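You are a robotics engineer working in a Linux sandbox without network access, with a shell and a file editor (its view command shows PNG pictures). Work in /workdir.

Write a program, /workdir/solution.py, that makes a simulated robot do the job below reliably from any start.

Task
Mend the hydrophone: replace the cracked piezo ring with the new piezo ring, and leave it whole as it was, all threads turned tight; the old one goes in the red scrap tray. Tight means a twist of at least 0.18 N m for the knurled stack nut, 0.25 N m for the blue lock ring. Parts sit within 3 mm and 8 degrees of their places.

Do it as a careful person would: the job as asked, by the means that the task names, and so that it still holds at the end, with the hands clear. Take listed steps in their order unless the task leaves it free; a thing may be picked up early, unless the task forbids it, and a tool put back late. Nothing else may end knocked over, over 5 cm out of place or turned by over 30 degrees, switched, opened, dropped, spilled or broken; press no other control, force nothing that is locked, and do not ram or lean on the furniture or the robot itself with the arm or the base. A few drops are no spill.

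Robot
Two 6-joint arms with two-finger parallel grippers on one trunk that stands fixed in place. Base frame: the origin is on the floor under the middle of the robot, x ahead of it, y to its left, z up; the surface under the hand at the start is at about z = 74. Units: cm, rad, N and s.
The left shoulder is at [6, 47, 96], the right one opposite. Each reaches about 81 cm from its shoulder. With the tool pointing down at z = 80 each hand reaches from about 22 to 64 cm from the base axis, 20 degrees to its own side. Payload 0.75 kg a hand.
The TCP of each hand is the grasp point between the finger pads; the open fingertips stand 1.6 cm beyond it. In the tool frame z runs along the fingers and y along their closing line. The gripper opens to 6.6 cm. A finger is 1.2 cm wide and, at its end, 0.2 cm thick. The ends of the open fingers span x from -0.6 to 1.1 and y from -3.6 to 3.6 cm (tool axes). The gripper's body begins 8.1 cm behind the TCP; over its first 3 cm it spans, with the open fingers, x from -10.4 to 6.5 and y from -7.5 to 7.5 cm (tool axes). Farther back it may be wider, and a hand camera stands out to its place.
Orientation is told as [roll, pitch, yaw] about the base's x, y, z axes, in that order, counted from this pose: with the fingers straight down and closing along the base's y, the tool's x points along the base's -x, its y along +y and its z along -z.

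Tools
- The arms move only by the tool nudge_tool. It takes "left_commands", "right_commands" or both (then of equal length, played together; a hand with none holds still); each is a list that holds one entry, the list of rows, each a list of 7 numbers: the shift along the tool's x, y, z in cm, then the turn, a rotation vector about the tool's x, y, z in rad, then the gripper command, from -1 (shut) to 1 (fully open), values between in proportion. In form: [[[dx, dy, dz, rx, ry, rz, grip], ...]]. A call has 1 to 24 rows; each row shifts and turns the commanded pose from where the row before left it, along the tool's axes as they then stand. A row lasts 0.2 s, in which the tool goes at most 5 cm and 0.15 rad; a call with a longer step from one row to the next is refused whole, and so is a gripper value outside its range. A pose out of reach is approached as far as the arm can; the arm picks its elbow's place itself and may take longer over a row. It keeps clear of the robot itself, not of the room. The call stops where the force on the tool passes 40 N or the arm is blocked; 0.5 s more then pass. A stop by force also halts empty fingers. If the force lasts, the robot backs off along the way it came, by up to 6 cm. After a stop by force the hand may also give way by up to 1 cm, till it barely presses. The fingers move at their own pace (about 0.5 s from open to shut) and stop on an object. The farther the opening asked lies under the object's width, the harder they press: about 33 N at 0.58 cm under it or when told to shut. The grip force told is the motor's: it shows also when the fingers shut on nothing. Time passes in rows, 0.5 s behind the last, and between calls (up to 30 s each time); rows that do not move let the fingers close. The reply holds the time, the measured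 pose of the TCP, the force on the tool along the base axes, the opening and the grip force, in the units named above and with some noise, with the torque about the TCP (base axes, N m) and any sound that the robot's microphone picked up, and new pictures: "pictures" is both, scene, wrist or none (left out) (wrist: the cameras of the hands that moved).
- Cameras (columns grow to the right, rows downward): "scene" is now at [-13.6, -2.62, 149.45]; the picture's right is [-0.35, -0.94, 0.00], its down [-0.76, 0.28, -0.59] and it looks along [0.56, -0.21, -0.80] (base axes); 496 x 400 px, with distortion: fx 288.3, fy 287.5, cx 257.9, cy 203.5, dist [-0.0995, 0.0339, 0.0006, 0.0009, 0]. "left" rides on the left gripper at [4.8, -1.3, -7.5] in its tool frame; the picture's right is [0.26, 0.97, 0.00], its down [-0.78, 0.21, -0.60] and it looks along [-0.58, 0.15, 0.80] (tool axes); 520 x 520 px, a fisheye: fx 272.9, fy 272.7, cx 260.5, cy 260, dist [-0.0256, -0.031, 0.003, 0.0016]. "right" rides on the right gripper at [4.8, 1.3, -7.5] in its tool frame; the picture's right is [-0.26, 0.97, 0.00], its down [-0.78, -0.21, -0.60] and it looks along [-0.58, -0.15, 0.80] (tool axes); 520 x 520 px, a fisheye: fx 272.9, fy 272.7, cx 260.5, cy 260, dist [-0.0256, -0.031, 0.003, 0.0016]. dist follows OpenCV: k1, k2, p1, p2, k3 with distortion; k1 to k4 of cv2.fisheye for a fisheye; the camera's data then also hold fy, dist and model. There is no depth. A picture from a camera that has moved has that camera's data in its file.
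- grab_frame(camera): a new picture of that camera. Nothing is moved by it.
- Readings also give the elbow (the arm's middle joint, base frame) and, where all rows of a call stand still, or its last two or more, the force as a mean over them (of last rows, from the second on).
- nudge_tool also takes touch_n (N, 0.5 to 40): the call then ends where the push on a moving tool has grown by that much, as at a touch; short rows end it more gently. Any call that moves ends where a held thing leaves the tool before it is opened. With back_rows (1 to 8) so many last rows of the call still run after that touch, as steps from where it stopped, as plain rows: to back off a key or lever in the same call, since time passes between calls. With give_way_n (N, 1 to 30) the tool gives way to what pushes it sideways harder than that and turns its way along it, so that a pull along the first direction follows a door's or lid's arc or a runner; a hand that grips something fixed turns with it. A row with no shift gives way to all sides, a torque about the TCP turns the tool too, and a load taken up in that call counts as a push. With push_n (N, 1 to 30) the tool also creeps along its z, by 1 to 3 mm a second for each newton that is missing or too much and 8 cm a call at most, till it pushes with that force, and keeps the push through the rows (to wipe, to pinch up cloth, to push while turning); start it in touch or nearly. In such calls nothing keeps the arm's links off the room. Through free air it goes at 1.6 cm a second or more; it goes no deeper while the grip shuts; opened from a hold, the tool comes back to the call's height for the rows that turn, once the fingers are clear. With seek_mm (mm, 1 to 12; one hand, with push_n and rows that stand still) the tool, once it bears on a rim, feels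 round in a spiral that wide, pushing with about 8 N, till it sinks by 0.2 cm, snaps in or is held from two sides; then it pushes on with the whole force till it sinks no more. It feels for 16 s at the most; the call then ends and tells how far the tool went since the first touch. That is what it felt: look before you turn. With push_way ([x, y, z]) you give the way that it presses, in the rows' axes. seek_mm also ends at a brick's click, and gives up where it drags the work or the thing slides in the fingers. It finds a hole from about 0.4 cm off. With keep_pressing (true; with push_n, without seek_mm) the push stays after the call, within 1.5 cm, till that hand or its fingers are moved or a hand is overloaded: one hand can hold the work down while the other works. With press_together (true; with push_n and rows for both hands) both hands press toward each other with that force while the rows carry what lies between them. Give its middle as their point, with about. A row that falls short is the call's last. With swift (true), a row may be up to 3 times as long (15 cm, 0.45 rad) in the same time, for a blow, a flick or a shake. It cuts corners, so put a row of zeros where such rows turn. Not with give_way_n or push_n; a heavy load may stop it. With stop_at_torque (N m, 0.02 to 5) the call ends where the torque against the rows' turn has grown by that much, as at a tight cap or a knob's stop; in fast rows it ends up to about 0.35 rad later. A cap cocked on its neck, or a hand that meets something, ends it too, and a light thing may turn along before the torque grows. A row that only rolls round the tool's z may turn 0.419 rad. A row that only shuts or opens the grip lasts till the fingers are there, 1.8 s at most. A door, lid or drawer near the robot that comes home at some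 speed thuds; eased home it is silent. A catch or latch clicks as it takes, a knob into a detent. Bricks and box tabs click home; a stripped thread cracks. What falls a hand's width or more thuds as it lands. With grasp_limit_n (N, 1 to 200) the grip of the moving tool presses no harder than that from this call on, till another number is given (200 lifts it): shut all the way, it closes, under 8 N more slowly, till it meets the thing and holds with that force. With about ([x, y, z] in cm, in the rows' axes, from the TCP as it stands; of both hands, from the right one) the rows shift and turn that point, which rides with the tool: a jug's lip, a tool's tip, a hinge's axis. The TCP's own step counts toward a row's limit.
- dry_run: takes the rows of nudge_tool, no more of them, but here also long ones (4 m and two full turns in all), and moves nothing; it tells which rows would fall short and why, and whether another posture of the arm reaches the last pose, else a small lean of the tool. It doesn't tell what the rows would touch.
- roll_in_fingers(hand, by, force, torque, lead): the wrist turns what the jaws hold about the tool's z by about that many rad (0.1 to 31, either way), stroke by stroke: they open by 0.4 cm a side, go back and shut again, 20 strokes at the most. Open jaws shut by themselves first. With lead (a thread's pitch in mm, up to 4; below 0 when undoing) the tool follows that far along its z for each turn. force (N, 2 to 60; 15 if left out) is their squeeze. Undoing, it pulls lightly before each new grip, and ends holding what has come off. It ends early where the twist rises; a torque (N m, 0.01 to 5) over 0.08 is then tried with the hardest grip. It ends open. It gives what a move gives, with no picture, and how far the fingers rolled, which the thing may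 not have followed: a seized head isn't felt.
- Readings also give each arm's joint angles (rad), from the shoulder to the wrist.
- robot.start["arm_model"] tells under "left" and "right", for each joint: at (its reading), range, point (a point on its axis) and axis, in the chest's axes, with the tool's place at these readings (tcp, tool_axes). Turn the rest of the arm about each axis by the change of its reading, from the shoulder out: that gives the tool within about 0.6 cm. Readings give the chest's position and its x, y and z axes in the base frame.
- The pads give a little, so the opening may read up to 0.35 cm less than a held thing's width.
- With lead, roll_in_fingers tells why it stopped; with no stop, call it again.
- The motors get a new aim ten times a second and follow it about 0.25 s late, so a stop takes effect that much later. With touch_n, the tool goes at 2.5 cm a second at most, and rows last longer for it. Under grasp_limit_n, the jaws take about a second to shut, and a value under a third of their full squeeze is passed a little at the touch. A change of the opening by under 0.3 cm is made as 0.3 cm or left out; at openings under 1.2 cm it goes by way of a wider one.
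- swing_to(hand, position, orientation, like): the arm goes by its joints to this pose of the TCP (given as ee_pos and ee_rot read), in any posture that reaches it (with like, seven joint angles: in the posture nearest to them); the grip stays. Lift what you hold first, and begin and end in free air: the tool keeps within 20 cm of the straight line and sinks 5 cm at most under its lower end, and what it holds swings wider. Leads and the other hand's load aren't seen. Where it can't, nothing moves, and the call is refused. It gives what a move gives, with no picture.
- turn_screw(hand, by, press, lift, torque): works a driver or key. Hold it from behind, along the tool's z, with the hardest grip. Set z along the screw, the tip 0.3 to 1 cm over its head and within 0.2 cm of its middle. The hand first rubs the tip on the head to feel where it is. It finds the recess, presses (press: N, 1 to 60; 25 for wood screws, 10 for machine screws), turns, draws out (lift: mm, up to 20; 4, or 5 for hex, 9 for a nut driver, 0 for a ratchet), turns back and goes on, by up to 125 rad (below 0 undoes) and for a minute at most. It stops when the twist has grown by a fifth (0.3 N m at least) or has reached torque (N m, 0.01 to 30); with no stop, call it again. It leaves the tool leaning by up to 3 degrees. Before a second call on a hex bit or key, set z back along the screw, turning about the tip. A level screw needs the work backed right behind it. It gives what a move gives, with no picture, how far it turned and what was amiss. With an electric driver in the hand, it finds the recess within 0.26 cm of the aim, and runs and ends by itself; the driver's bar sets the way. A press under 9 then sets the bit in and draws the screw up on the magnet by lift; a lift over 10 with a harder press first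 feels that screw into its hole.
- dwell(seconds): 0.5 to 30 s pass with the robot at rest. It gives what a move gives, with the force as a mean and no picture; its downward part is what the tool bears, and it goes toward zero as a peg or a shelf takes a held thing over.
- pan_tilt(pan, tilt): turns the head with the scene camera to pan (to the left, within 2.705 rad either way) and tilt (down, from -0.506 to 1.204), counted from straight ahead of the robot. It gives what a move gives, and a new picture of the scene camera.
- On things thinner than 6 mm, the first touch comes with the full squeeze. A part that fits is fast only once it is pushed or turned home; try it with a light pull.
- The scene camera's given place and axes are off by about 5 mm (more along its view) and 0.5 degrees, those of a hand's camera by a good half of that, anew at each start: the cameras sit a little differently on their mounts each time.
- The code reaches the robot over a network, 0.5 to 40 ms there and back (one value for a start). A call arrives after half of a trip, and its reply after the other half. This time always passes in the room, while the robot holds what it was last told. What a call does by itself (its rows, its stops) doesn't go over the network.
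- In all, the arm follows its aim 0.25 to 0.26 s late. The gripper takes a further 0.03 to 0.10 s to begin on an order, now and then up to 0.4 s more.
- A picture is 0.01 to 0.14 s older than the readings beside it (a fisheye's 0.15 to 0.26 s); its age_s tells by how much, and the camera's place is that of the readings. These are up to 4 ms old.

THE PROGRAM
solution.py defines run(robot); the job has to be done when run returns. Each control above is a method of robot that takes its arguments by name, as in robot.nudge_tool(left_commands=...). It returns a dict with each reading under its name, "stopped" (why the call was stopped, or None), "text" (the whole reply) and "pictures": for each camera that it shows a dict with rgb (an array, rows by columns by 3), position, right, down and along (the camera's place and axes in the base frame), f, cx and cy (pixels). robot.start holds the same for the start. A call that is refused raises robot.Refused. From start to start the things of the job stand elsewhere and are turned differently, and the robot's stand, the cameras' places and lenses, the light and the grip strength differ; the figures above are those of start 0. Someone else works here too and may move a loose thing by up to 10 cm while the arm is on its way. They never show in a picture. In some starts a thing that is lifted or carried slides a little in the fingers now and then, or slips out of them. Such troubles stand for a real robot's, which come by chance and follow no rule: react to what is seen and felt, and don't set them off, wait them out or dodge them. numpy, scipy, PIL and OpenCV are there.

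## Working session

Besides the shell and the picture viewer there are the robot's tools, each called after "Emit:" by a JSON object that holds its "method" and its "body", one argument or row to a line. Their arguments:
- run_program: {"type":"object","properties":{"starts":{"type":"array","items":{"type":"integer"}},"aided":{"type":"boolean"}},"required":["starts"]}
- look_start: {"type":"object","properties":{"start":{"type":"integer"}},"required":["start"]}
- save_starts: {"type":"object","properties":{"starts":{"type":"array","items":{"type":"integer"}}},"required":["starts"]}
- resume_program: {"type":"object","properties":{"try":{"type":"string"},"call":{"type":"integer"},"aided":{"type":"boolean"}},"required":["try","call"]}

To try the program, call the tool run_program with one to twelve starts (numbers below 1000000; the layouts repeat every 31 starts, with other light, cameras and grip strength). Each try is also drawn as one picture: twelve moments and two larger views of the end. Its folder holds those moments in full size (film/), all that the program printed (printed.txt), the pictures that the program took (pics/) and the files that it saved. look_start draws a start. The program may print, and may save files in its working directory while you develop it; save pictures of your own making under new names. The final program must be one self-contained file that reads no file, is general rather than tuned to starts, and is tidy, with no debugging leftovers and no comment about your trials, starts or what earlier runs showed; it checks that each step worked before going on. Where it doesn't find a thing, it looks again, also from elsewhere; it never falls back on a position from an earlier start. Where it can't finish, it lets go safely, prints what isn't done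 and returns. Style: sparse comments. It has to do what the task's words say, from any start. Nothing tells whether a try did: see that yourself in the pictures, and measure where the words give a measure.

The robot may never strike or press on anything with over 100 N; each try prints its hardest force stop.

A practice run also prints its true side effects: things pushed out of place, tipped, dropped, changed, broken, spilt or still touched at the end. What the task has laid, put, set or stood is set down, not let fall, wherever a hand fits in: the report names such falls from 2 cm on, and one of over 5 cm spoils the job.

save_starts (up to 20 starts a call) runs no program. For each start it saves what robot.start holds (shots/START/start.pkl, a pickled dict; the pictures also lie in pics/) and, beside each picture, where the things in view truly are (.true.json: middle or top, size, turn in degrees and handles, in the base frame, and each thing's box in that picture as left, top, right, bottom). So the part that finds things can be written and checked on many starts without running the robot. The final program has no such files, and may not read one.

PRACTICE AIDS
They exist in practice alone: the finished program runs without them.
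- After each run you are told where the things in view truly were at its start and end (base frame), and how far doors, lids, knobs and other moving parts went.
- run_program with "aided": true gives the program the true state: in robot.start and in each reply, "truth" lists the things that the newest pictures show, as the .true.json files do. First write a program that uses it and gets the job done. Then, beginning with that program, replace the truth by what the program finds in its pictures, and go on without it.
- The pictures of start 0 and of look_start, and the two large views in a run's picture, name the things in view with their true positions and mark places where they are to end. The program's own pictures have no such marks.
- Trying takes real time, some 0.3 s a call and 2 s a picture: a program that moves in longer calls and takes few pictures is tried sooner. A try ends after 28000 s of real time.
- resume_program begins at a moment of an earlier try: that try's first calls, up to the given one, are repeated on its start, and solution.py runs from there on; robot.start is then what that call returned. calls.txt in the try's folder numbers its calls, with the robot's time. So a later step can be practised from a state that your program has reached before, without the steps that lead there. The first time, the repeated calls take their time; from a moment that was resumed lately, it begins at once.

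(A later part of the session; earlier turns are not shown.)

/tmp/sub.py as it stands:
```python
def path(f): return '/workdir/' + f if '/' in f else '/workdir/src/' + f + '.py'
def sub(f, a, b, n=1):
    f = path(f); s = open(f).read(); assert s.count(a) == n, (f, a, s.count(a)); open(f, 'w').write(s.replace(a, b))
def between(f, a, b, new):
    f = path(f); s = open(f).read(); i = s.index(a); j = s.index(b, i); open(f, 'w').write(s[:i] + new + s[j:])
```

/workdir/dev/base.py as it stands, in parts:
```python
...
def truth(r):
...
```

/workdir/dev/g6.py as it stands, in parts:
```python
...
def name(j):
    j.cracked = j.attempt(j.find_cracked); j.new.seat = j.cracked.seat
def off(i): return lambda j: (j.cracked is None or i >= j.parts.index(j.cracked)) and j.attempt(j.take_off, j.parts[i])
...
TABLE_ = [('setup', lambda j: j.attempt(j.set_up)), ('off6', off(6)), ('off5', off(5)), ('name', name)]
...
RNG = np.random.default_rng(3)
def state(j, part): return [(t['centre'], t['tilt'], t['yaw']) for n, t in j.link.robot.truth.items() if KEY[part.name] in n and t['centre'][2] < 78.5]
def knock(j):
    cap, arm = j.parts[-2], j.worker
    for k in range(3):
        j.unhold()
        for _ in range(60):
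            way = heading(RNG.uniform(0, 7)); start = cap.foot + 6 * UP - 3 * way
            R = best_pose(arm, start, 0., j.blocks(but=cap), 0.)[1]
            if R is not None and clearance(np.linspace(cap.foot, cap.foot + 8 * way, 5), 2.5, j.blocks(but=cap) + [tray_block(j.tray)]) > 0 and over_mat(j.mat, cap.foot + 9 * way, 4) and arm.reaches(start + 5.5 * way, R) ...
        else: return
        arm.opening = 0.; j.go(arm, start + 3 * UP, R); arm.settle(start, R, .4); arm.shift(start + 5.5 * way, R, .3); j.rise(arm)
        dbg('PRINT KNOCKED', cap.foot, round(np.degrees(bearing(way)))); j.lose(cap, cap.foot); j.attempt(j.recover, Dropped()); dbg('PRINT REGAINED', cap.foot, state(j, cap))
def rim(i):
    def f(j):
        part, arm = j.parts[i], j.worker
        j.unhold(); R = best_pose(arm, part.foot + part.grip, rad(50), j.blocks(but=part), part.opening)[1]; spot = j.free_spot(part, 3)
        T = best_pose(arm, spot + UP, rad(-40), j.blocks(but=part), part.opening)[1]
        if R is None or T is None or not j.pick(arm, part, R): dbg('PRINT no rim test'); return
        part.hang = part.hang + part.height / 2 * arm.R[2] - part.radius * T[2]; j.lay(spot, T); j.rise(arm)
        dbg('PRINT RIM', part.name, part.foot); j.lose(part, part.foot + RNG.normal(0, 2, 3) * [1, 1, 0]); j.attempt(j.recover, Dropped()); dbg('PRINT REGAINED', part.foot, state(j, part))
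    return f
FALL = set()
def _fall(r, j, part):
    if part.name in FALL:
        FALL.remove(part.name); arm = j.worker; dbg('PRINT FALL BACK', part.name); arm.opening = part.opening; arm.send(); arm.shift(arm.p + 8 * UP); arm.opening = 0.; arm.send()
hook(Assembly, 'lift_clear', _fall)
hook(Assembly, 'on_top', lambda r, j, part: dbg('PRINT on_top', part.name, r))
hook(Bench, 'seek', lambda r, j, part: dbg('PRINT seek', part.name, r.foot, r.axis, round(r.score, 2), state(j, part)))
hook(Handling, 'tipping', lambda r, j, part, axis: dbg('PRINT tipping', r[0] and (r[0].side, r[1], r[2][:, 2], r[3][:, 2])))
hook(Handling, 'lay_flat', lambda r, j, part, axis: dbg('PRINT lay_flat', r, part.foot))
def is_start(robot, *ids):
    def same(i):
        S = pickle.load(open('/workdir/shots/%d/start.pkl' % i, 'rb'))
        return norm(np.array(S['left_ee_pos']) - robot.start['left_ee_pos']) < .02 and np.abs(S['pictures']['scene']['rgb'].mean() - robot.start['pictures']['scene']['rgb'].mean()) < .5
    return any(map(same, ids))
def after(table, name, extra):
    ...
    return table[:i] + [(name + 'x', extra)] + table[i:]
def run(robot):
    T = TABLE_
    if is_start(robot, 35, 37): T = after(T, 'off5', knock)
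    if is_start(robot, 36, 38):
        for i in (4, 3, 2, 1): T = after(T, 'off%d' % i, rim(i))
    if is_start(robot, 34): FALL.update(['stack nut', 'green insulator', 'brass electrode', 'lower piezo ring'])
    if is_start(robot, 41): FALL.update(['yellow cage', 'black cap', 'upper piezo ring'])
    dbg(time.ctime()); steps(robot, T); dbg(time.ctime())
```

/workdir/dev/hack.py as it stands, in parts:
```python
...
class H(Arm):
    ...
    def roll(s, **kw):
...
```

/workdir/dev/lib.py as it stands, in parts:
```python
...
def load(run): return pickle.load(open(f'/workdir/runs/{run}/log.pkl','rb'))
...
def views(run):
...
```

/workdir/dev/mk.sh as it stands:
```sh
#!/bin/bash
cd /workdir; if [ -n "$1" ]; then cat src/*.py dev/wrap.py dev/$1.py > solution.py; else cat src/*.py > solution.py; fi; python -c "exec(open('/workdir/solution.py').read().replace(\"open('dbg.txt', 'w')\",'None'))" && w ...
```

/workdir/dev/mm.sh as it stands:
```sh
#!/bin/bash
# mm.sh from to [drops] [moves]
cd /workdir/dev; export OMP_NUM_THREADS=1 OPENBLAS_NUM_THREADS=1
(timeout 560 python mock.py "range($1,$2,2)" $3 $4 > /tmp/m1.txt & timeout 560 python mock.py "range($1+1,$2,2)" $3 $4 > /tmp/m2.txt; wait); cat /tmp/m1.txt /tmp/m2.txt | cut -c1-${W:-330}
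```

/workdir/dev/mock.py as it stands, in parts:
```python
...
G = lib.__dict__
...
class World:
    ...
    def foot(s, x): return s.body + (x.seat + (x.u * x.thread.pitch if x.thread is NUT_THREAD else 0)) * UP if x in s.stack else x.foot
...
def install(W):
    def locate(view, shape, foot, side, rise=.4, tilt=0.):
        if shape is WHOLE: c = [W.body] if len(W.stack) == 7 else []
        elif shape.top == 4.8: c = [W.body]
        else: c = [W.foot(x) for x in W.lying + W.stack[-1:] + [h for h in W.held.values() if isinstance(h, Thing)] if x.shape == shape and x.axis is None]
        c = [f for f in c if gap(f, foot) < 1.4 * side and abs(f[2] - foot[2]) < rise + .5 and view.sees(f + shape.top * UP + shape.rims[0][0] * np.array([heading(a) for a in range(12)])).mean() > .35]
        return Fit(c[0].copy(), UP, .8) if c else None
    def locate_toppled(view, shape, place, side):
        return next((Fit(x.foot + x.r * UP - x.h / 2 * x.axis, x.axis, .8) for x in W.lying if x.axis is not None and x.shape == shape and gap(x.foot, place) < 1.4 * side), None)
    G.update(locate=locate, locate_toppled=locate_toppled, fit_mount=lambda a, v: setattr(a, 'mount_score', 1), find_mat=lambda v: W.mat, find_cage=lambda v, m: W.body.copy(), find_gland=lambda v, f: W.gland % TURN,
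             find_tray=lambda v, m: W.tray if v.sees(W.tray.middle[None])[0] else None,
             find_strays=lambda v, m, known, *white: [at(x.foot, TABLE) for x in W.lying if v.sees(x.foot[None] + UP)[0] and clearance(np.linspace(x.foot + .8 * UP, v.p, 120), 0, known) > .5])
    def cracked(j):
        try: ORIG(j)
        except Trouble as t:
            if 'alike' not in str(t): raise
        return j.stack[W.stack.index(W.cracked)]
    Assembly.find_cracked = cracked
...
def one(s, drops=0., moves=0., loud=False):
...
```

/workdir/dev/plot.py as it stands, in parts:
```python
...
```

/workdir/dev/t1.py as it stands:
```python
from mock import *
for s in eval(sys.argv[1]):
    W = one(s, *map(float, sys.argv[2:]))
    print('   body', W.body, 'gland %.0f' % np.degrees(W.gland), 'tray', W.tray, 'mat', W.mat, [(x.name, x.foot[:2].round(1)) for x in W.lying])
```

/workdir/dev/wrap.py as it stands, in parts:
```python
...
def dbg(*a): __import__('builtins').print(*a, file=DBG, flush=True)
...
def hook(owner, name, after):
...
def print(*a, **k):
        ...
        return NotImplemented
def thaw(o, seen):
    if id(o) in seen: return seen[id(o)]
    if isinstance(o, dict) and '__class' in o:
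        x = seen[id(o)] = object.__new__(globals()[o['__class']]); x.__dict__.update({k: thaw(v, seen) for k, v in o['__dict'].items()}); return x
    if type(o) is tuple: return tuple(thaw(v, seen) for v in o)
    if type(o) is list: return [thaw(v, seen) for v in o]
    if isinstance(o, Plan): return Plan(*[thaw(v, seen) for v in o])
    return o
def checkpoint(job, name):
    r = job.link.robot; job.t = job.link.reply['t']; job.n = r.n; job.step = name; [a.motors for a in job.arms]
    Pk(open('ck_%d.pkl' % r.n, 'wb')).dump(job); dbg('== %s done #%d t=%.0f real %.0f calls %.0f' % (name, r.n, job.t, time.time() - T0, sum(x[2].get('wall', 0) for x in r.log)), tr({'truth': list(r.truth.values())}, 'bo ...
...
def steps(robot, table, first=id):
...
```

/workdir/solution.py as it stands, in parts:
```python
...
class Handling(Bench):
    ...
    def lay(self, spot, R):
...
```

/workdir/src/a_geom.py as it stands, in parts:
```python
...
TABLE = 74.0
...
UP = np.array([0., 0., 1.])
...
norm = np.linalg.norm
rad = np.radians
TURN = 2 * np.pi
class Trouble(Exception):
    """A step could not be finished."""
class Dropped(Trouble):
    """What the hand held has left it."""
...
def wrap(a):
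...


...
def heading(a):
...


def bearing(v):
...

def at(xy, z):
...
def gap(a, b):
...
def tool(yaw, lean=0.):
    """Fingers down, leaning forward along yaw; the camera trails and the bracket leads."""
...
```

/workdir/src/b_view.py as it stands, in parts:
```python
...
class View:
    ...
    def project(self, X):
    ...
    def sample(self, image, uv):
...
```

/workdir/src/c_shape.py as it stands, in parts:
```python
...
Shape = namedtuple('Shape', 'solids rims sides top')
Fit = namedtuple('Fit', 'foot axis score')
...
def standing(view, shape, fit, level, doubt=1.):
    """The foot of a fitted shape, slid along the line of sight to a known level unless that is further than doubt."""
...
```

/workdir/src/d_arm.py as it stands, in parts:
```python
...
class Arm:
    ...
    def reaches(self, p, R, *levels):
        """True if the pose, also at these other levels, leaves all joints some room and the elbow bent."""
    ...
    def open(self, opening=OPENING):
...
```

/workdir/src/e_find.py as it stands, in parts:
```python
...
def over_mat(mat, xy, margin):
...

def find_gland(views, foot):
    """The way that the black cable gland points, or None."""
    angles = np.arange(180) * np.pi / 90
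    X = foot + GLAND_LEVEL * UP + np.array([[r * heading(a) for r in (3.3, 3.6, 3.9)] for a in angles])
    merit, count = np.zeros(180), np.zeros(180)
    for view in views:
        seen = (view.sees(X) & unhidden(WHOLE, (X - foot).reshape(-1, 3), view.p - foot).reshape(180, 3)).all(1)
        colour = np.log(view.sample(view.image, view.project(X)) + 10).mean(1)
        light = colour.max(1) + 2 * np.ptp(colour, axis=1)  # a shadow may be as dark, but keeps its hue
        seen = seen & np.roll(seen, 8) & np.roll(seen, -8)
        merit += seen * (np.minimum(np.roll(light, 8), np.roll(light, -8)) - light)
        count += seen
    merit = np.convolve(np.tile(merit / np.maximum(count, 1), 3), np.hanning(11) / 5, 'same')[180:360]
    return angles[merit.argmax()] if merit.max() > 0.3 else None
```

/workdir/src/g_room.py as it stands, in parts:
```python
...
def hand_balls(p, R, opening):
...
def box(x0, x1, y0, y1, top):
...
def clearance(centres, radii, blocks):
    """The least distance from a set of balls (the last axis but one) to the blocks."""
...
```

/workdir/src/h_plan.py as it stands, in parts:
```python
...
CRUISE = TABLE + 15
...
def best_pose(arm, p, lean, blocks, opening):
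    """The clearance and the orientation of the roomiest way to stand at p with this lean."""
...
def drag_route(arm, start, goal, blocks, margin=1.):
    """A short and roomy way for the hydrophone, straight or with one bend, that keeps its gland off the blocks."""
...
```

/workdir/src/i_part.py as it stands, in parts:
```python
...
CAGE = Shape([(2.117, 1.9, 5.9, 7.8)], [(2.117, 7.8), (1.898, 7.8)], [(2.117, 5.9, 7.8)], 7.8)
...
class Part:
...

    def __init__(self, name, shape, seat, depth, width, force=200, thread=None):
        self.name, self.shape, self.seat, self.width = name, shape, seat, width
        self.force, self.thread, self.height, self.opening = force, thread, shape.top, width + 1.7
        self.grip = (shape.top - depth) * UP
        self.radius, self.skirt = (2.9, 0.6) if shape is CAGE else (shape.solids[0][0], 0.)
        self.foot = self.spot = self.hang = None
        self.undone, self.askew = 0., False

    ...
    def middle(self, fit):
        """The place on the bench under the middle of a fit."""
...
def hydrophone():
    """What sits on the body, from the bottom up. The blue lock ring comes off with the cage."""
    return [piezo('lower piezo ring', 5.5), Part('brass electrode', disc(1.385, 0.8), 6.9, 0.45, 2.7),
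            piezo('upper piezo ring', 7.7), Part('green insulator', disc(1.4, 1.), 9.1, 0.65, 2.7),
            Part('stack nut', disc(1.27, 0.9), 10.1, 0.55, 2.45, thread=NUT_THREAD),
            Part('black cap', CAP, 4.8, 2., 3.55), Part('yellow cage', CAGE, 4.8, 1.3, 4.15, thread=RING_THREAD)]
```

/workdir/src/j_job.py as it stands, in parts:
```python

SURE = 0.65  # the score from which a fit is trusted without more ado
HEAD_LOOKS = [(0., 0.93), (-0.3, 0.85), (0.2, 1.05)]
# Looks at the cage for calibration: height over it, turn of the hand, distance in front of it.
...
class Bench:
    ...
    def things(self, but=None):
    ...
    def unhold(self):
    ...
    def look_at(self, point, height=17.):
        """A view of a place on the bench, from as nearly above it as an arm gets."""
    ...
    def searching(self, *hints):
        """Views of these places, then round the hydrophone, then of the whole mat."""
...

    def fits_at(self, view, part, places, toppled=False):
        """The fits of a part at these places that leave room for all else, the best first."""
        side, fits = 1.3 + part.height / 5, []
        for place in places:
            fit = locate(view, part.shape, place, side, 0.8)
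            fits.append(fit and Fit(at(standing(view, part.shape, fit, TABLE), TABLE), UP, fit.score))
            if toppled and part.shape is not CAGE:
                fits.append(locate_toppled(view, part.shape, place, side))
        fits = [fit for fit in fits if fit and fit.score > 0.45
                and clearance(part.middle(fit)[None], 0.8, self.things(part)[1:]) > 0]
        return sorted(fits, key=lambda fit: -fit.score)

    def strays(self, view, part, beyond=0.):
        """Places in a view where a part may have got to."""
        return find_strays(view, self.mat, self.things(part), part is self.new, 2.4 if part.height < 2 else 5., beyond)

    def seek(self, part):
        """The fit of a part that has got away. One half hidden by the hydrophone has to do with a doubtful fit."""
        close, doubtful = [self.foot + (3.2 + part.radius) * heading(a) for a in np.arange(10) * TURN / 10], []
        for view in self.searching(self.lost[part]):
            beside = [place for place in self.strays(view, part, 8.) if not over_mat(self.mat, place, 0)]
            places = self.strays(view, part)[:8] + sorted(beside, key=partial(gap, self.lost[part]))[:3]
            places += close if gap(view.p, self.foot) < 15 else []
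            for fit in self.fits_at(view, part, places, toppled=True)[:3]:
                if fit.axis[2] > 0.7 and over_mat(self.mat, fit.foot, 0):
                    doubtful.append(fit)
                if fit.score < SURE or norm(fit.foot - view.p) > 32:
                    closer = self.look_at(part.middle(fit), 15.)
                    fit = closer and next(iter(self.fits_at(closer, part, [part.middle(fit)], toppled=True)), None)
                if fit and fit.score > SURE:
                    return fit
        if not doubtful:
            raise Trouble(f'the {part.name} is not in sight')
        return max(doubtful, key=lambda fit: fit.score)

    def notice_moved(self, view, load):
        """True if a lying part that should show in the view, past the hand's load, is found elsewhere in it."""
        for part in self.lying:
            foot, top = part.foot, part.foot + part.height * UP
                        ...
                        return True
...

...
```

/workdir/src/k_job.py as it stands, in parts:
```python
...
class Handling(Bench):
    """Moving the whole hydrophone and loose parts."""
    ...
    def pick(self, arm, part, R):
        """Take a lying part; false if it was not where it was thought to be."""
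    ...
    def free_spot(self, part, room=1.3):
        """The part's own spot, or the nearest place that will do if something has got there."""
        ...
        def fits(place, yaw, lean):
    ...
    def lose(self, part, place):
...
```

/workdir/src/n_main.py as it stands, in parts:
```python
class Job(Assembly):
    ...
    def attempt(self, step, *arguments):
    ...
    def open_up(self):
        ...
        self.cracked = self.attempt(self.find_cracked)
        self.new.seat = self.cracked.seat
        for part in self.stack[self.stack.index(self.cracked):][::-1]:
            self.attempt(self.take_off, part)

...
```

```bash
cd /workdir; cat > /tmp/e.py <<'E'
exec(open('/tmp/sub.py').read())
sub('e_find', "def find_gland(", '''def marking(view, top):
    """What tells a disc from the others on its top face, or None if that looks plain."""
    X = top + np.array([[r * heading(a) for a in np.arange(72) * TURN / 72] for r in (0.6, 0.75, 0.9, 1.05)])
    colour = np.log(view.sample(view.image, view.project(X)) + 10)
    (r, g, b), light = np.median(colour, (0, 1)), colour.mean(-1)
    line = np.median((np.minimum(np.roll(light, 4, 1), np.roll(light, -4, 1)) - light).max(1))
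    return 'green' if g - r > 0.22 and g - b > 0.1 else 'brass' if g - b > 0.42 else 'cracks' if line > 0.2 else None


def find_gland(''')
between('j_job', "        side, fits = 1.3 + part.height / 5, []", "        fits = [fit for fit in fits if fit and fit.score > 0.45", '''        side, fits = 1.3 + part.height / 5, []
        for place in places:
            fit = locate(view, part.shape, place, side, 0.8)
            mark = fit and part.height < 2 and marking(view, fit.foot + part.height * fit.axis)
            if fit and (not mark or mark == part.mark):
                fits.append(Fit(at(standing(view, part.shape, fit, TABLE), TABLE), UP, fit.score + 0.15 * bool(mark)))
            if toppled and not mark and part.shape is not CAGE:
                fits.append(locate_toppled(view, part.shape, place, side))
''')
sub('j_job', """            for fit in self.fits_at(view, part, places, toppled=True)[:3]:
""", """            fits = self.fits_at(view, part, places, toppled=True)[:3]
            for fit in sorted(fits, key=lambda fit: gap(fit.foot, self.lost[part]) / 100 - fit.score):
""")
sub('i_part', "force=200, thread=None):", "force=200, thread=None, mark=None):")
sub('i_part', "self.name, self.shape, self.seat, self.width = name, shape, seat, width", "self.name, self.shape, self.seat, self.width, self.mark = name, shape, seat, width, mark")
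sub('i_part', "6.9, 0.45, 2.7),", "6.9, 0.45, 2.7, mark='brass'),")
sub('i_part', "9.1, 0.65, 2.7),", "9.1, 0.65, 2.7, mark='green'),")
sub('n_main', "        self.new.seat = self.cracked.seat\n", "        self.new.seat, self.cracked.mark = self.cracked.seat, 'cracks'\n")
sub('dev/g4.py', "j.new.seat = j.cracked.seat", "j.new.seat, j.cracked.mark = j.cracked.seat, 'cracks'")
sub('dev/g6.py', "j.new.seat = j.cracked.seat", "j.new.seat, j.cracked.mark = j.cracked.seat, 'cracks'")
sub('dev/mock.py', "    G.update(locate=locate,", """    def marking(view, top):
        x = min(W.lying, key=lambda x: gap(x.foot, top), default=None)
        return 'cracks' if x is W.cracked else x and {'green insulator': 'green', 'brass electrode': 'brass'}.get(x.name)
    G.update(marking=marking, locate=locate,""")
E
python /tmp/e.py; cd dev; TOPPLE=0.6 python t1.py "[207]" 0.005 0.02 2>&1 | cut -c1-600 | tail -20
```

```text
207 OK  t=1014 n=641 cpu 12 back 0.0 {'parts': (0.04, 150, ''), 'load': (0.02, 139, ''), 'TIPPED': (-1, 'stack nut', 'LLuu')} TA: the right hand lost its load at [ 48.5 -25.3  93.5]. TA: the right hand lost its load at [ 44.9 -33.2  91.5]. TA: the right hand lost its load at [ 35.8 -21.   83.7]. TA: the right hand lost its load at [36.  -6.3 85.2]. TA: the right hand lost its load at [37.6 -9.8 88.9]. TA: the right hand lost its load at [33.1 -6.9 87.1]. TA: the right hand lost its load at [36.  -6.  88.7].
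   body [ 37.227 -14.95   74.   ] gland -44 tray Tray(middle=array([46.219,  4.567, 74.   ]), angle=-0.3587186254554906) mat Mat(front=np.float64(30.25), right=np.float64(-40.5), left=np.float64(14.25)) [('upper piezo ring', array([46.2,  4.5]))]
```

```bash
cd /workdir; cat > /tmp/a.py <<'E'
exec(open('/workdir/dev/lib.py').read())
import time
def ck(run,n):
    class U(pickle.Unpickler):
        def persistent_load(s,i): return None if i=='link' else globals()[i] if isinstance(i,str) else globals()[i[0]](*i[1:])
    src=open('/workdir/dev/wrap.py').read(); i=src.index('def thaw'); exec(src[i:src.index('def checkpoint')],globals())
    return thaw(U(open(f'/workdir/runs/{run}/ck_{n}.pkl','rb')).load(),{})
for run,c,name,ns in eval(sys.argv[1]):
    j=ck(run,c); V=views(run)
    for p in j.parts+[j.new]: p.mark={'green insulator':'green','brass electrode':'brass'}.get(p.name)
    part=[p for p in j.parts if p.name==name][0]; j.lose(part,j.foot); j.holding=False
    close=[j.foot + (3.2 + part.radius) * heading(a) for a in np.arange(10) * TURN / 10]
    for v in V:
        if ns[0]<=v.n<=ns[1]:
            t0=time.time()
            beside = [place for place in j.strays(v, part, 8.) if not over_mat(j.mat, place, 0)]
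            places = j.strays(v, part)[:8] + sorted(beside, key=partial(gap, j.foot))[:3]
            places += close if gap(v.p, j.foot) < 15 else []
            F=j.fits_at(v,part,places,True)
            tr=[t['centre'] for n,t in v.truth.items() if name in n]
            print(run,name,v.n,len(places),'%.0fs'%(time.time()-t0),tr,[(part.middle(f)[:2].round(1).tolist(),'U' if f.axis[2]>.7 else 'S',round(float(f.score),2)) for f in F[:4]],flush=True)
E
export OMP_NUM_THREADS=1 OPENBLAS_NUM_THREADS=1; (timeout 500 python /tmp/a.py "[('041_start36',189,'stack nut',(213,215)),('041_start36',248,'green insulator',(272,284)),('041_start36',362,'brass electrode',(388,399))]" > /tmp/o1 2>&1 & timeout 500 python /tmp/a.py "[('041_start34',225,'green insulator',(245,262))]" > /tmp/o2 2>&1; wait); cat /tmp/o1 /tmp/o2 | cut -c1-230
```

```text
041_start36 stack nut 213 8 6s [[43.9, -26.2, 75.2]] [([43.9, -26.0], 'S', 0.78), ([44.2, -37.2], 'S', 0.58), ([43.1, -37.9], 'U', 0.5), ([69.2, -12.4], 'U', 0.48)]
041_start36 stack nut 215 11 9s [[43.9, -26.2, 75.2]] [([44.0, -26.1], 'S', 0.81), ([37.3, -37.1], 'S', 0.61), ([48.5, -29.4], 'U', 0.46)]
041_start36 green insulator 272 11 10s [[41.3, -17.4, 75.3]] []
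041_start36 green insulator 274 21 17s [[41.3, -17.4, 75.3]] [([42.9, -33.6], 'U', 0.59), ([42.5, -34.9], 'S', 0.55), ([41.5, -17.1], 'U', 0.54), ([43.8, -25.7], 'S', 0.52)]
041_start36 green insulator 276 21 13s [[41.3, -17.4, 75.3]] [([41.4, -17.1], 'S', 0.75), ([49.5, -37.0], 'U', 0.58), ([43.7, -34.5], 'U', 0.52), ([43.7, -34.5], 'U', 0.52)]
041_start36 green insulator 282 21 17s [[39.2, -17.7, 75.3]] [([48.9, -36.3], 'U', 0.61), ([73.2, -2.5], 'S', 0.55), ([39.2, -17.4], 'U', 0.55), ([43.9, -25.7], 'S', 0.53)]
041_start36 green insulator 284 7 7s [[39.2, -17.7, 75.3]] [([43.7, -35.2], 'U', 0.87), ([70.7, -32.5], 'S', 0.65), ([50.1, -37.7], 'U', 0.63), ([43.9, -26.3], 'S', 0.57)]
041_start36 brass electrode 388 21 23s [[34.1, -14.7, 75.3]] [([34.1, -14.5], 'S', 0.72), ([28.7, -9.8], 'S', 0.64), ([28.8, -5.1], 'S', 0.61), ([41.8, 32.4], 'S', 0.6)]
041_start36 brass electrode 397 21 21s [[34.1, -14.7, 75.3]] [([34.1, -14.4], 'S', 0.68), ([43.8, -34.5], 'U', 0.47)]
041_start36 brass electrode 399 11 10s [[34.1, -14.7, 75.3]] [([40.9, -23.7], 'U', 0.68), ([43.7, -35.2], 'U', 0.57), ([33.9, -13.8], 'U', 0.56)]
041_start34 green insulator 245 21 19s [[67.3, -25.2, 75.3]] [([63.1, 16.5], 'S', 0.61), ([46.1, 1.1], 'U', 0.46)]
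041_start34 green insulator 247 21 25s [[67.3, -25.2, 75.3]] [([67.2, -24.8], 'S', 0.86), ([44.0, -15.2], 'S', 0.55)]
041_start34 green insulator 249 21 19s [[67.3, -25.2, 75.3]] [([48.6, -3.3], 'S', 0.51), ([44.3, -9.4], 'U', 0.51)]
041_start34 green insulator 251 11 12s [[67.3, -25.2, 75.3]] [([48.8, 2.1], 'S', 0.58), ([42.6, 2.3], 'S', 0.52), ([42.9, 8.6], 'S', 0.52), ([44.5, -7.6], 'U', 0.49)]
041_start34 green insulator 258 20 25s [[67.3, -25.2, 75.3]] [([63.1, 16.5], 'S', 0.58)]
041_start34 green insulator 260 21 24s [[67.3, -25.2, 75.3]] [([63.0, 16.4], 'S', 0.65), ([25.5, -7.4], 'S', 0.62), ([57.4, 17.7], 'S', 0.53)]
041_start34 green insulator 262 20 18s [[67.3, -25.2, 75.3]] [([44.0, -52.7], 'U', 0.65), ([67.9, -25.6], 'U', 0.56)]
```

```bash
cd /workdir; cat > /tmp/e.py <<'E'
exec(open('/tmp/sub.py').read())
between('j_job', '    def fits_at(', '    def strays(', '''    def fits_at(self, view, part, places, toppled=False):
        """The fits of a part at these places that leave room for all else, the best first."""
        side, fits = 1.3 + part.height / 5, []
        for fit in filter(None, (locate(view, part.shape, place, side, 0.8) for place in places)):
            if part.height > 2 or marking(view, fit.foot + part.height * fit.axis) in (None, part.mark):
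                fits.append(Fit(at(standing(view, part.shape, fit, TABLE), TABLE), UP, fit.score))
        if toppled and part.shape is not CAGE and all(fit.score < 0.75 for fit in fits):
            fits += filter(None, (locate_toppled(view, part.shape, place, side) for place in places))
        blocks = self.things(part)[1:] + [box(0, self.mat.front - 1.5, -70, 70, TABLE + 1)]
        fits = [fit for fit in fits if fit.score > 0.45 and clearance(part.middle(fit)[None], 0.8, blocks) > 0]
        return sorted(fits, key=lambda fit: -fit.score)

''')
between('j_job', '    def seek(', '    def notice_moved', '''    def seek(self, part):
        """The fit of a part that has got away. One half hidden by the hydrophone has to do with a doubtful fit."""
        close, doubtful = [self.foot + (3.2 + part.radius) * heading(a) for a in np.arange(10) * TURN / 10], []
        distance = partial(gap, self.lost[part])
        for view in self.searching(self.lost[part]):
            beside = [place for place in self.strays(view, part, 8.) if not over_mat(self.mat, place, 0)]
            places = self.strays(view, part)[:8] + sorted(beside, key=distance)[:3]
            fits = self.fits_at(view, part, places + (close if gap(view.p, self.foot) < 15 else []), toppled=True)
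            doubtful += [fit for fit in fits if fit.axis[2] > 0.7 and over_mat(self.mat, fit.foot, 0)]
            for fit in sorted(fits, key=lambda fit: distance(fit.foot) / 100 - fit.score)[:2]:
                closer = self.look_at(part.middle(fit), 15.)
                found = closer and self.fits_at(closer, part, [part.middle(fit)], toppled=True)
                if found and found[0].score > 0.65:
                    return found[0]
        if not doubtful:
            raise Trouble(f'the {part.name} is not in sight')
        return max(doubtful, key=lambda fit: fit.score)

''')
sub('j_job', "SURE = 0.65  # the score from which a fit is trusted without more ado\n", "")
E
python /tmp/e.py; export OMP_NUM_THREADS=1 OPENBLAS_NUM_THREADS=1; (timeout 500 python /tmp/a.py "[('041_start36',189,'stack nut',(213,215)),('041_start36',248,'green insulator',(272,284)),('041_start36',362,'brass electrode',(388,399))]" > /tmp/o1 2>&1 & timeout 500 python /tmp/a.py "[('041_start34',225,'green insulator',(245,262))]" > /tmp/o2 2>&1; wait); cat /tmp/o1 /tmp/o2 | cut -c1-230
```

```text
041_start36 stack nut 213 8 10s [[43.9, -26.2, 75.2]] [([43.9, -26.0], 'S', 0.78), ([44.2, -37.2], 'S', 0.58), ([43.1, -37.9], 'U', 0.5), ([69.2, -12.4], 'U', 0.48)]
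041_start36 stack nut 215 11 11s [[43.9, -26.2, 75.2]] [([44.0, -26.1], 'S', 0.81), ([37.3, -37.1], 'S', 0.61), ([42.4, -38.7], 'S', 0.61), ([48.5, -29.4], 'U', 0.46)]
041_start36 green insulator 272 11 13s [[41.3, -17.4, 75.3]] [([41.4, -17.1], 'S', 0.74), ([41.4, -35.0], 'S', 0.59), ([50.2, -37.0], 'S', 0.5)]
041_start36 green insulator 274 21 21s [[41.3, -17.4, 75.3]] [([41.4, -17.1], 'S', 0.72), ([42.5, -34.9], 'S', 0.55), ([42.2, -34.2], 'S', 0.54), ([43.8, -25.7], 'S', 0.52)]
041_start36 green insulator 276 21 19s [[41.3, -17.4, 75.3]] [([41.4, -17.1], 'S', 0.75), ([43.7, -34.5], 'U', 0.52), ([43.7, -34.5], 'U', 0.52)]
041_start36 green insulator 282 21 22s [[39.2, -17.7, 75.3]] [([39.2, -17.4], 'S', 0.7), ([73.2, -2.5], 'S', 0.55), ([43.9, -25.7], 'S', 0.53), ([42.5, -35.1], 'S', 0.51)]
041_start36 green insulator 284 7 2s [[39.2, -17.7, 75.3]] [([43.7, -35.2], 'U', 0.87), ([50.1, -37.7], 'U', 0.63), ([38.4, -18.0], 'U', 0.54)]
041_start36 brass electrode 388 21 25s [[34.1, -14.7, 75.3]] [([34.1, -14.5], 'S', 0.72), ([28.7, -9.8], 'S', 0.64), ([28.8, -5.1], 'S', 0.61), ([41.8, 32.4], 'S', 0.6)]
041_start36 brass electrode 397 21 25s [[34.1, -14.7, 75.3]] [([34.1, -14.4], 'S', 0.68), ([43.8, -25.7], 'S', 0.62), ([48.4, -36.1], 'S', 0.54), ([43.8, -34.5], 'U', 0.47)]
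041_start36 brass electrode 399 11 14s [[34.1, -14.7, 75.3]] [([34.1, -14.5], 'S', 0.83), ([70.2, -32.6], 'S', 0.68), ([40.9, -23.7], 'U', 0.68), ([43.7, -35.2], 'U', 0.57)]
041_start34 green insulator 245 21 25s [[67.3, -25.2, 75.3]] [([44.9, -5.8], 'S', 0.66), ([63.1, 16.5], 'S', 0.61), ([46.1, 1.1], 'U', 0.46)]
041_start34 green insulator 247 21 28s [[67.3, -25.2, 75.3]] [([67.2, -24.8], 'S', 0.86), ([44.0, -15.2], 'S', 0.55)]
041_start34 green insulator 249 21 26s [[67.3, -25.2, 75.3]] [([48.6, -3.3], 'S', 0.51), ([44.3, -9.4], 'U', 0.51)]
041_start34 green insulator 251 11 15s [[67.3, -25.2, 75.3]] [([48.8, 2.1], 'S', 0.58), ([42.6, 2.3], 'S', 0.52), ([42.9, 8.6], 'S', 0.52), ([44.5, -7.6], 'U', 0.49)]
041_start34 green insulator 258 20 25s [[67.3, -25.2, 75.3]] [([63.1, 16.5], 'S', 0.58)]
041_start34 green insulator 260 21 27s [[67.3, -25.2, 75.3]] [([63.0, 16.4], 'S', 0.65), ([57.4, 17.7], 'S', 0.53)]
041_start34 green insulator 262 20 19s [[67.3, -25.2, 75.3]] [([44.0, -52.7], 'U', 0.65)]
```

```bash
cd /workdir; cat > /tmp/b.py <<'E'
exec(open('/workdir/dev/lib.py').read())
rows=[]
for run in sorted(map(os.path.dirname,glob.glob('/workdir/runs/0[34][01789]*/views.pkl'))):
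    run=os.path.basename(run)
    if run<'037': continue
    V,F=pickle.load(open(f'/workdir/runs/{run}/views.pkl','rb'))
    for d,s,f,n in F:
        s=Shape(*s); f=Fit(*f)
        if f.score<.45 or f.axis[2]<.9 or s.top not in (1.4,.8,1.,.9,7.,7.8) or f.foot[2]>78 or d['hand'][0][2]<86: continue
        T=[np.array(t['centre']) for k,t in d['truth'].items() if any(x in k for x in ('piezo ring','nut','insul','electr','phone cap','lock ring')) and t['centre'][2]<78 and t['tilt']%180<10]
        if any(gap(c,f.foot)<2 for c in T): rows.append((s.top,f.foot[2]-74,norm(f.foot-d['p']),f.score,run,n))
A=np.array([r[:4] for r in rows]); print(len(A))
for r in sorted(rows,key=lambda r:-abs(r[1])/r[2])[:14]: print(np.round(r[:4],2),r[4:], '%.3f'%(r[1]/r[2]))
E
python /tmp/b.py
```

```text
502
[ 1.4  -1.73 27.12  0.82] ('039_start5', 268) -0.064
[ 1.4  -1.69 27.14  0.82] ('039_start5', 223) -0.062
[ 1.4  -1.57 27.21  0.83] ('038_start5', 233) -0.058
[ 1.   -1.6  28.29  0.83] ('040_start1', 217) -0.057
[ 1.    1.69 29.97  0.58] ('041_start34', 310) 0.056
[ 1.4  -1.54 27.3   0.8 ] ('039_start5', 178) -0.056
[ 1.4  -1.5  27.11  0.83] ('038_start5', 143) -0.055
[ 1.4  -1.5  27.14  0.81] ('039_start5', 133) -0.055
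[ 1.4  -1.51 27.28  0.82] ('038_start5', 88) -0.055
[ 1.4  -1.47 27.11  0.8 ] ('038_start5', 188) -0.054
[ 1.4  -1.42 27.27  0.8 ] ('039_start5', 87) -0.052
[ 1.4  -1.09 24.8   0.88] ('041_start36', 359) -0.044
[ 1.4  -1.11 27.48  0.83] ('040_start5', 18) -0.040
[ 1.   -0.98 25.24  0.94] ('039_start2', 219) -0.039
```

```bash
cd /workdir; cat > /tmp/e.py <<'E'
exec(open('/tmp/sub.py').read())
sub('j_job', """            if part.height > 2 or marking(view, fit.foot + part.height * fit.axis) in (None, part.mark):
""", """            alike = part.height > 2 or marking(view, fit.foot + part.height * fit.axis) in (None, part.mark)
            if alike and abs(fit.foot[2] - TABLE) < 0.085 * norm(fit.foot - view.p):
""")
E
python /tmp/e.py; dev/mk.sh; awk 'length>120{print FILENAME":"FNR": "length}' src/*.py; python -m pyflakes solution.py 2>&1 | head; python - <<'E'
import re,ast
s=open('/workdir/solution.py').read(); t=ast.parse(s)
names=[n.name for n in ast.walk(t) if isinstance(n,(ast.FunctionDef,ast.ClassDef))]+[x.id for n in t.body if isinstance(n,ast.Assign) for tt in n.targets for x in ast.walk(tt) if isinstance(x,ast.Name)]
print([n for n in names if len(re.findall(r'\b'+n+r'\b',s))<2])
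print([a for a in set(re.findall(r'self\.(\w+)',s)) if len(re.findall(r'\.'+a+r'\b',s))<2 and 'def '+a not in s])
E
grep -n ".\{121,\}" src/*.py
```

```text
2084 solution.py
src/e_find.py:69: 121
src/h_plan.py:97: 121
python3.13: No module named pyflakes
['run']
[]
src/e_find.py:69:    """Things within a radius that the known blocks do not account for, on or just beyond the mat, the plainest first."""
src/h_plan.py:97:            route = clearance(station[None], 4.2, loose) > margin and drag_route(mover, foot, station, loose, margin / 2)
```

```bash
cd /workdir; cat > /tmp/e.py <<'E'
exec(open('/tmp/sub.py').read())
sub('e_find', "Things within a radius that the known blocks do not account for, on or just beyond the mat, the plainest first.", "Things within a radius that the known blocks do not account for, on or beyond the mat, the plainest first.")
sub('h_plan', """            route = clearance(station[None], 4.2, loose) > margin and drag_route(mover, foot, station, loose, margin / 2)
""", """            roomy = clearance(station[None], 4.2, loose) > margin
            route = roomy and drag_route(mover, foot, station, loose, margin / 2)
""")
s=open('/workdir/dev/g6.py').read()
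head=s[:s.index('def knock(j)')]
open('/workdir/dev/g7.py','w').write(head+'''def rim(i):
    def f(j):
        part, arm = j.parts[i], j.worker
        try:
            j.unhold(); spot = j.free_spot(part, 5 if i == 5 else 3)
            for a, b in ((40, -45), (35, -45), (-40, 45), (-40, 50)):
                R = best_pose(arm, part.foot + part.grip, rad(a), j.blocks(but=part), part.opening)[1]
                T = best_pose(arm, spot + 1.5 * UP, rad(b), j.blocks(but=part), part.opening)[1]
                if R is not None and T is not None: break
            grip = part.grip; part.grip = part.height * (0.5 if i == 5 else 0.55) * UP
            ok = R is not None and T is not None and j.pick(arm, part, R); part.grip = grip
            if not ok: dbg('PRINT no rim test'); return
        except Trouble as t:
            dbg('PRINT no rim test', t); part.grip = grip; j.attempt(j.recover, t); return
        part.hang = part.hang + part.height / 2 * arm.R[2] - (part.radius + 0.1) * T[2]; j.lay(spot, T)
        dbg('PRINT RIM', part.name, part.foot); j.lose(part, part.foot + RNG.normal(0, 3, 3) * [1, 1, 0]); j.attempt(j.recover, Dropped()); dbg('PRINT REGAINED', part.foot, state(j, part))
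    return f
hook(Assembly, 'on_top', lambda r, j, part: dbg('PRINT on_top', part.name, r))
hook(Bench, 'seek', lambda r, j, part: dbg('PRINT seek', part.name, r.foot, r.axis, round(r.score, 2), state(j, part)))
hook(Handling, 'tipping', lambda r, j, part, axis: dbg('PRINT tipping', r[0] and (r[0].side, r[1], r[2][:, 2], r[3][:, 2])))
'''+s[s.index('def is_start'):s.index('def run(robot):\n    T')]+'''def run(robot):
    T = TABLE_
    if is_start(robot, 35, 37, 38): T = after(T, 'off5', rim(5))
    if is_start(robot, 36, 38):
        for i in (4, 3, 2, 1): T = after(T, 'off%d' % i, rim(i))
    dbg(time.ctime()); steps(robot, T); dbg(time.ctime())
''')
E
python /tmp/e.py; dev/mm.sh 0 8 | cut -c1-200; TOPPLE=0.6 dev/mm.sh 205 221 0.005 0.02 | sed 's/TA: the [a-z]* hand lost its load at \[[^]]*\]\./D/g' | cut -c1-200; dev/mk.sh g7; cp -r src old/src_1000
```

```text
0 OK  t=780 n=493 cpu 17 back 0.0 {}
2 OK  t=770 n=488 cpu 11 back 0.0 {}
4 OK  t=774 n=489 cpu 11 back 0.0 {}
6 OK  t=801 n=503 cpu 12 back 0.0 {}
1 OK  t=697 n=431 cpu 12 back 0.0 {}
3 OK  t=678 n=428 cpu 10 back 0.0 {'room': (-2.45, 74, 'carry>pick>grasp>close_on>settle')}
5 OK  t=722 n=450 cpu 10 back 0.0 {}
7 OK  t=692 n=431 cpu 9 back 0.0 {}
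205 OK  t=683 n=429 cpu 10 back 1.4 {'room': (-0.91, 75, 'carry>pick>grasp>close_on>settle')}
207 OK  t=917 n=587 cpu 11 back 0.0 {'parts': (0.04, 154, ''), 'load': (0.02, 141, ''), 'TIPPED': (-1, 'black cap', 'LLu')} D D D TA: the right hand lost its load at [3
209 OK  t=835 n=525 cpu 11 back 0.1 {'parts': (-0.32, 171, 'find_cracked>look'), 'load': (-0.32, 347, 'carry>pick>grasp>close_on>grip'), 'hands': (-0.49, 383, 'put_on>tighten>stroke>settle'), 'TIPPED'
211 OK  t=860 n=547 cpu 10 back 0.0 {'parts': (0.03, 316, ''), 'drag': (0.02, 242, ''), 'TIPPED': (-1, 'green insulator', 'u')} D D D
213 OK  t=933 n=604 cpu 14 back 0.1 {'drag': (0.02, 361, ''), 'TIPPED': (-1, 'stack nut', 'u')} D D D D
215 OK  t=730 n=458 cpu 11 back 0.1 {'parts': (-3.41, 261, 'fetch>pick>grasp>close_on>settle'), 'load': (-2.04, 197, 'park>lay>bring>go>go')} D
217 OK  t=739 n=466 cpu 21 back 0.0 {} D
219 OK  t=842 n=544 cpu 14 back 0.0 {'load': (-1.0, 415, 'carry>pick>grasp>close_on>grip'), 'hands': (0.49, 414, '')} D D D TA: the right hand lost its load at [38.4
206 OK  t=880 n=570 cpu 19 back 0.0 {'room': (-0.36, 550, 'scrap>carry>lay>let_go>open'), 'hands': (-0.49, 473, 'put_on>tighten>stroke>settle')} D D D TA: the right hand lost
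208 BAD t=1004 n=661 cpu 13 back 0.0 {'load': (0.02, 434, '')} D D D D TA: the right hand lost its load at [ 48.3 -28.9  8
210 OK  t=874 n=565 cpu 10 back 0.9 {'TIPPED': (-1, 'green insulator', 'u')} D D
212 OK  t=867 n=568 cpu 10 back 0.0 {'parts': (-0.48, 281, 'fetch>pick>grasp>close_on>settle'), 'room': (-0.92, 540, 'scrap>carry>lay>let_go>open')} D D D TA: the ri
214 OK  t=1290 n=849 cpu 17 back 0.0 {'parts': (-0.76, 298, 'recover>regain>set_right>close_on>settle'), 'drag': (0.02, 286, ''), 'TIPPED': (-1, 'new piezo ring', 'uuuu')} D D TA: the right hand lost 
216 OK  t=851 n=545 cpu 11 back 0.0 {'TIPPED': (-1, 'green insulator', 'u')} D D
218 OK  t=779 n=502 cpu 15 back 0.1 {} D
220 OK  t=1218 n=792 cpu 19 back 0.0 {'parts': (-2.65, 642, 'regain>seek>searching>unhold>open'), 'load': (0.02, 485, ''), 'TIPPED': (-1, 'black cap', 'Lu')} D D D TA: the ri
2242 solution.py
```

```bash
cd /workdir/dev; cat > t9.py <<'E'
from mock import *
def wrapm(cls,name):
    f=getattr(cls,name)
    def g(j,*a,**k):
        r=f(j,*a,**k); W=j.link.robot
        __import__('builtins').print('   ',W.n,name,[getattr(x,'name','') for x in a][:1],getattr(r,'foot',''),'| belief',[(p.name[:5],p.foot[:2].round(1).tolist()) for p in j.lying if all(x.name!=p.name or gap(x.foot,p.foot)>1 for x in W.lying)],'true',[(x.name[:5],x.foot[:2].round(1).tolist()) for x in W.lying if all(x.name!=p.name or gap(x.foot,p.foot)>1 for p in j.lying)]); return r
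    setattr(cls,name,g)
wrapm(Bench,'seek'); wrapm(Assembly,'put_on'); wrapm(Assembly,'take_off')
W=one(int(sys.argv[1]),0.005,0.02); print([x.name for x in W.stack],[x.name for x in W.lying])
E
TOPPLE=0.6 python t9.py 208 | cut -c1-700
```

```text
    137 take_off ['yellow cage']  | belief [] true []
    151 take_off ['black cap']  | belief [] true []
    194 take_off ['stack nut']  | belief [] true []
    208 take_off ['green insulator']  | belief [('black', [48.5, -22.3])] true [('black', [53.9, -25.2])]
    238 take_off ['upper piezo ring']  | belief [] true []
    252 take_off ['brass electrode']  | belief [] true []
    266 take_off ['lower piezo ring']  | belief [] true []
    282 put_on ['new piezo ring']  | belief [] true []
    297 put_on ['brass electrode']  | belief [] true []
    331 take_off ['upper piezo ring']  | belief [] true []
    345 put_on ['upper piezo ring']  | belief [] true []
    358 put_on ['green insulator']  | belief [] true []
    402 put_on ['stack nut']  | belief [] true []
    421 seek ['black cap'] [ 44.495 -13.463  74.   ] | belief [] true [('black', [44.5, -13.5])]
    452 put_on ['black cap']  | belief [] true []
    484 take_off ['yellow cage']  | belief [] true []
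    563 put_on ['yellow cage']  | belief [] true []
    584 seek ['lower piezo ring'] [ 47.466 -34.067  75.418] | belief [] true [('lower', [48.1, -33.8])]
    597 seek ['lower piezo ring'] [ 47.466 -34.067  75.418] | belief [] true [('lower', [48.1, -33.8])]
    610 seek ['lower piezo ring'] [ 47.466 -34.067  75.418] | belief [] true [('lower', [48.1, -33.8])]
    623 seek ['lower piezo ring'] [ 47.466 -34.067  75.418] | belief [] true [('lower', [48.1, -33.8])]
    636 seek ['lower piezo ring'] [ 47.466 -34.067  75.418] | belief [] true [('lower', [48.1, -33.8])]
208 BAD t=1004 n=661 cpu 13 back 0.0 {'load': (0.02, 434, '')} TA: the right hand lost its load at [45.  -9.  82.8]. TA: the right hand lost its load at [45.  -9.  82.7]. TA: the right hand lost its load at [41.4 -9.5 91.8]. TA: the right hand lost its load at [45.  -9.  92.2]. TA: the right hand lost its load at [ 48.3 -28.9  89. ]. TA: the lower piezo ring is out of reach. Stopped: the lower piezo ring is out of reach.
['new piezo ring', 'brass electrode', 'upper piezo ring', 'green insulator', 'stack nut', 'black cap', 'yellow cage'] ['lower piezo ring']
```

```bash
cd /workdir/dev; cat > /tmp/t.py <<'E'
import sys; sys.path.insert(0,'/workdir/dev')
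from mock import *
f=Handling.tipping
def g(j,part,axis):
    r=f(j,part,axis)
    if r[0] is None:
        P=__import__('builtins').print
        blocks = j.blocks(part.foot[0] + 5, part); P(j.mat,part.foot,np.degrees(bearing(axis)),j.foot,j.tray)
        for way,a,b in DISC_TIPS:
            R=tool(bearing(way*axis),rad(a)); p=at(part.foot,TABLE+part.radius)+.6*R[:,2]
            P(way,a,b,round(clearance(*hand_balls(p,R,part.opening),blocks),1),j.worker.reaches(p,R,CRUISE+3),j.worker.reaches(p,R))
        sys.exit()
    return r
Handling.tipping=g
one(208,0.005,0.02)
E
TOPPLE=0.6 python /tmp/t.py
```

```text
Mat(front=np.float64(24.25), right=np.float64(-40.0), left=np.float64(14.5)) [ 48.127 -33.836  74.   ] 19.305444691560428 [45.036 -9.036 74.   ] Tray(middle=array([ 55.019, -32.333,  74.   ]), angle=0.045274251272111043)
-1 15 -35 -0.3 False False
1 15 -35 -0.1 True True
-1 0 45 -0.1 False False
1 0 45 -0.3 True True
-1 -20 30 0.1 False False
1 -20 30 -2.7 True True
-1 30 -20 -1.5 False False
1 30 -20 0.1 False False
-1 45 -5 -4.1 False False
1 45 -5 0.0 False False
```

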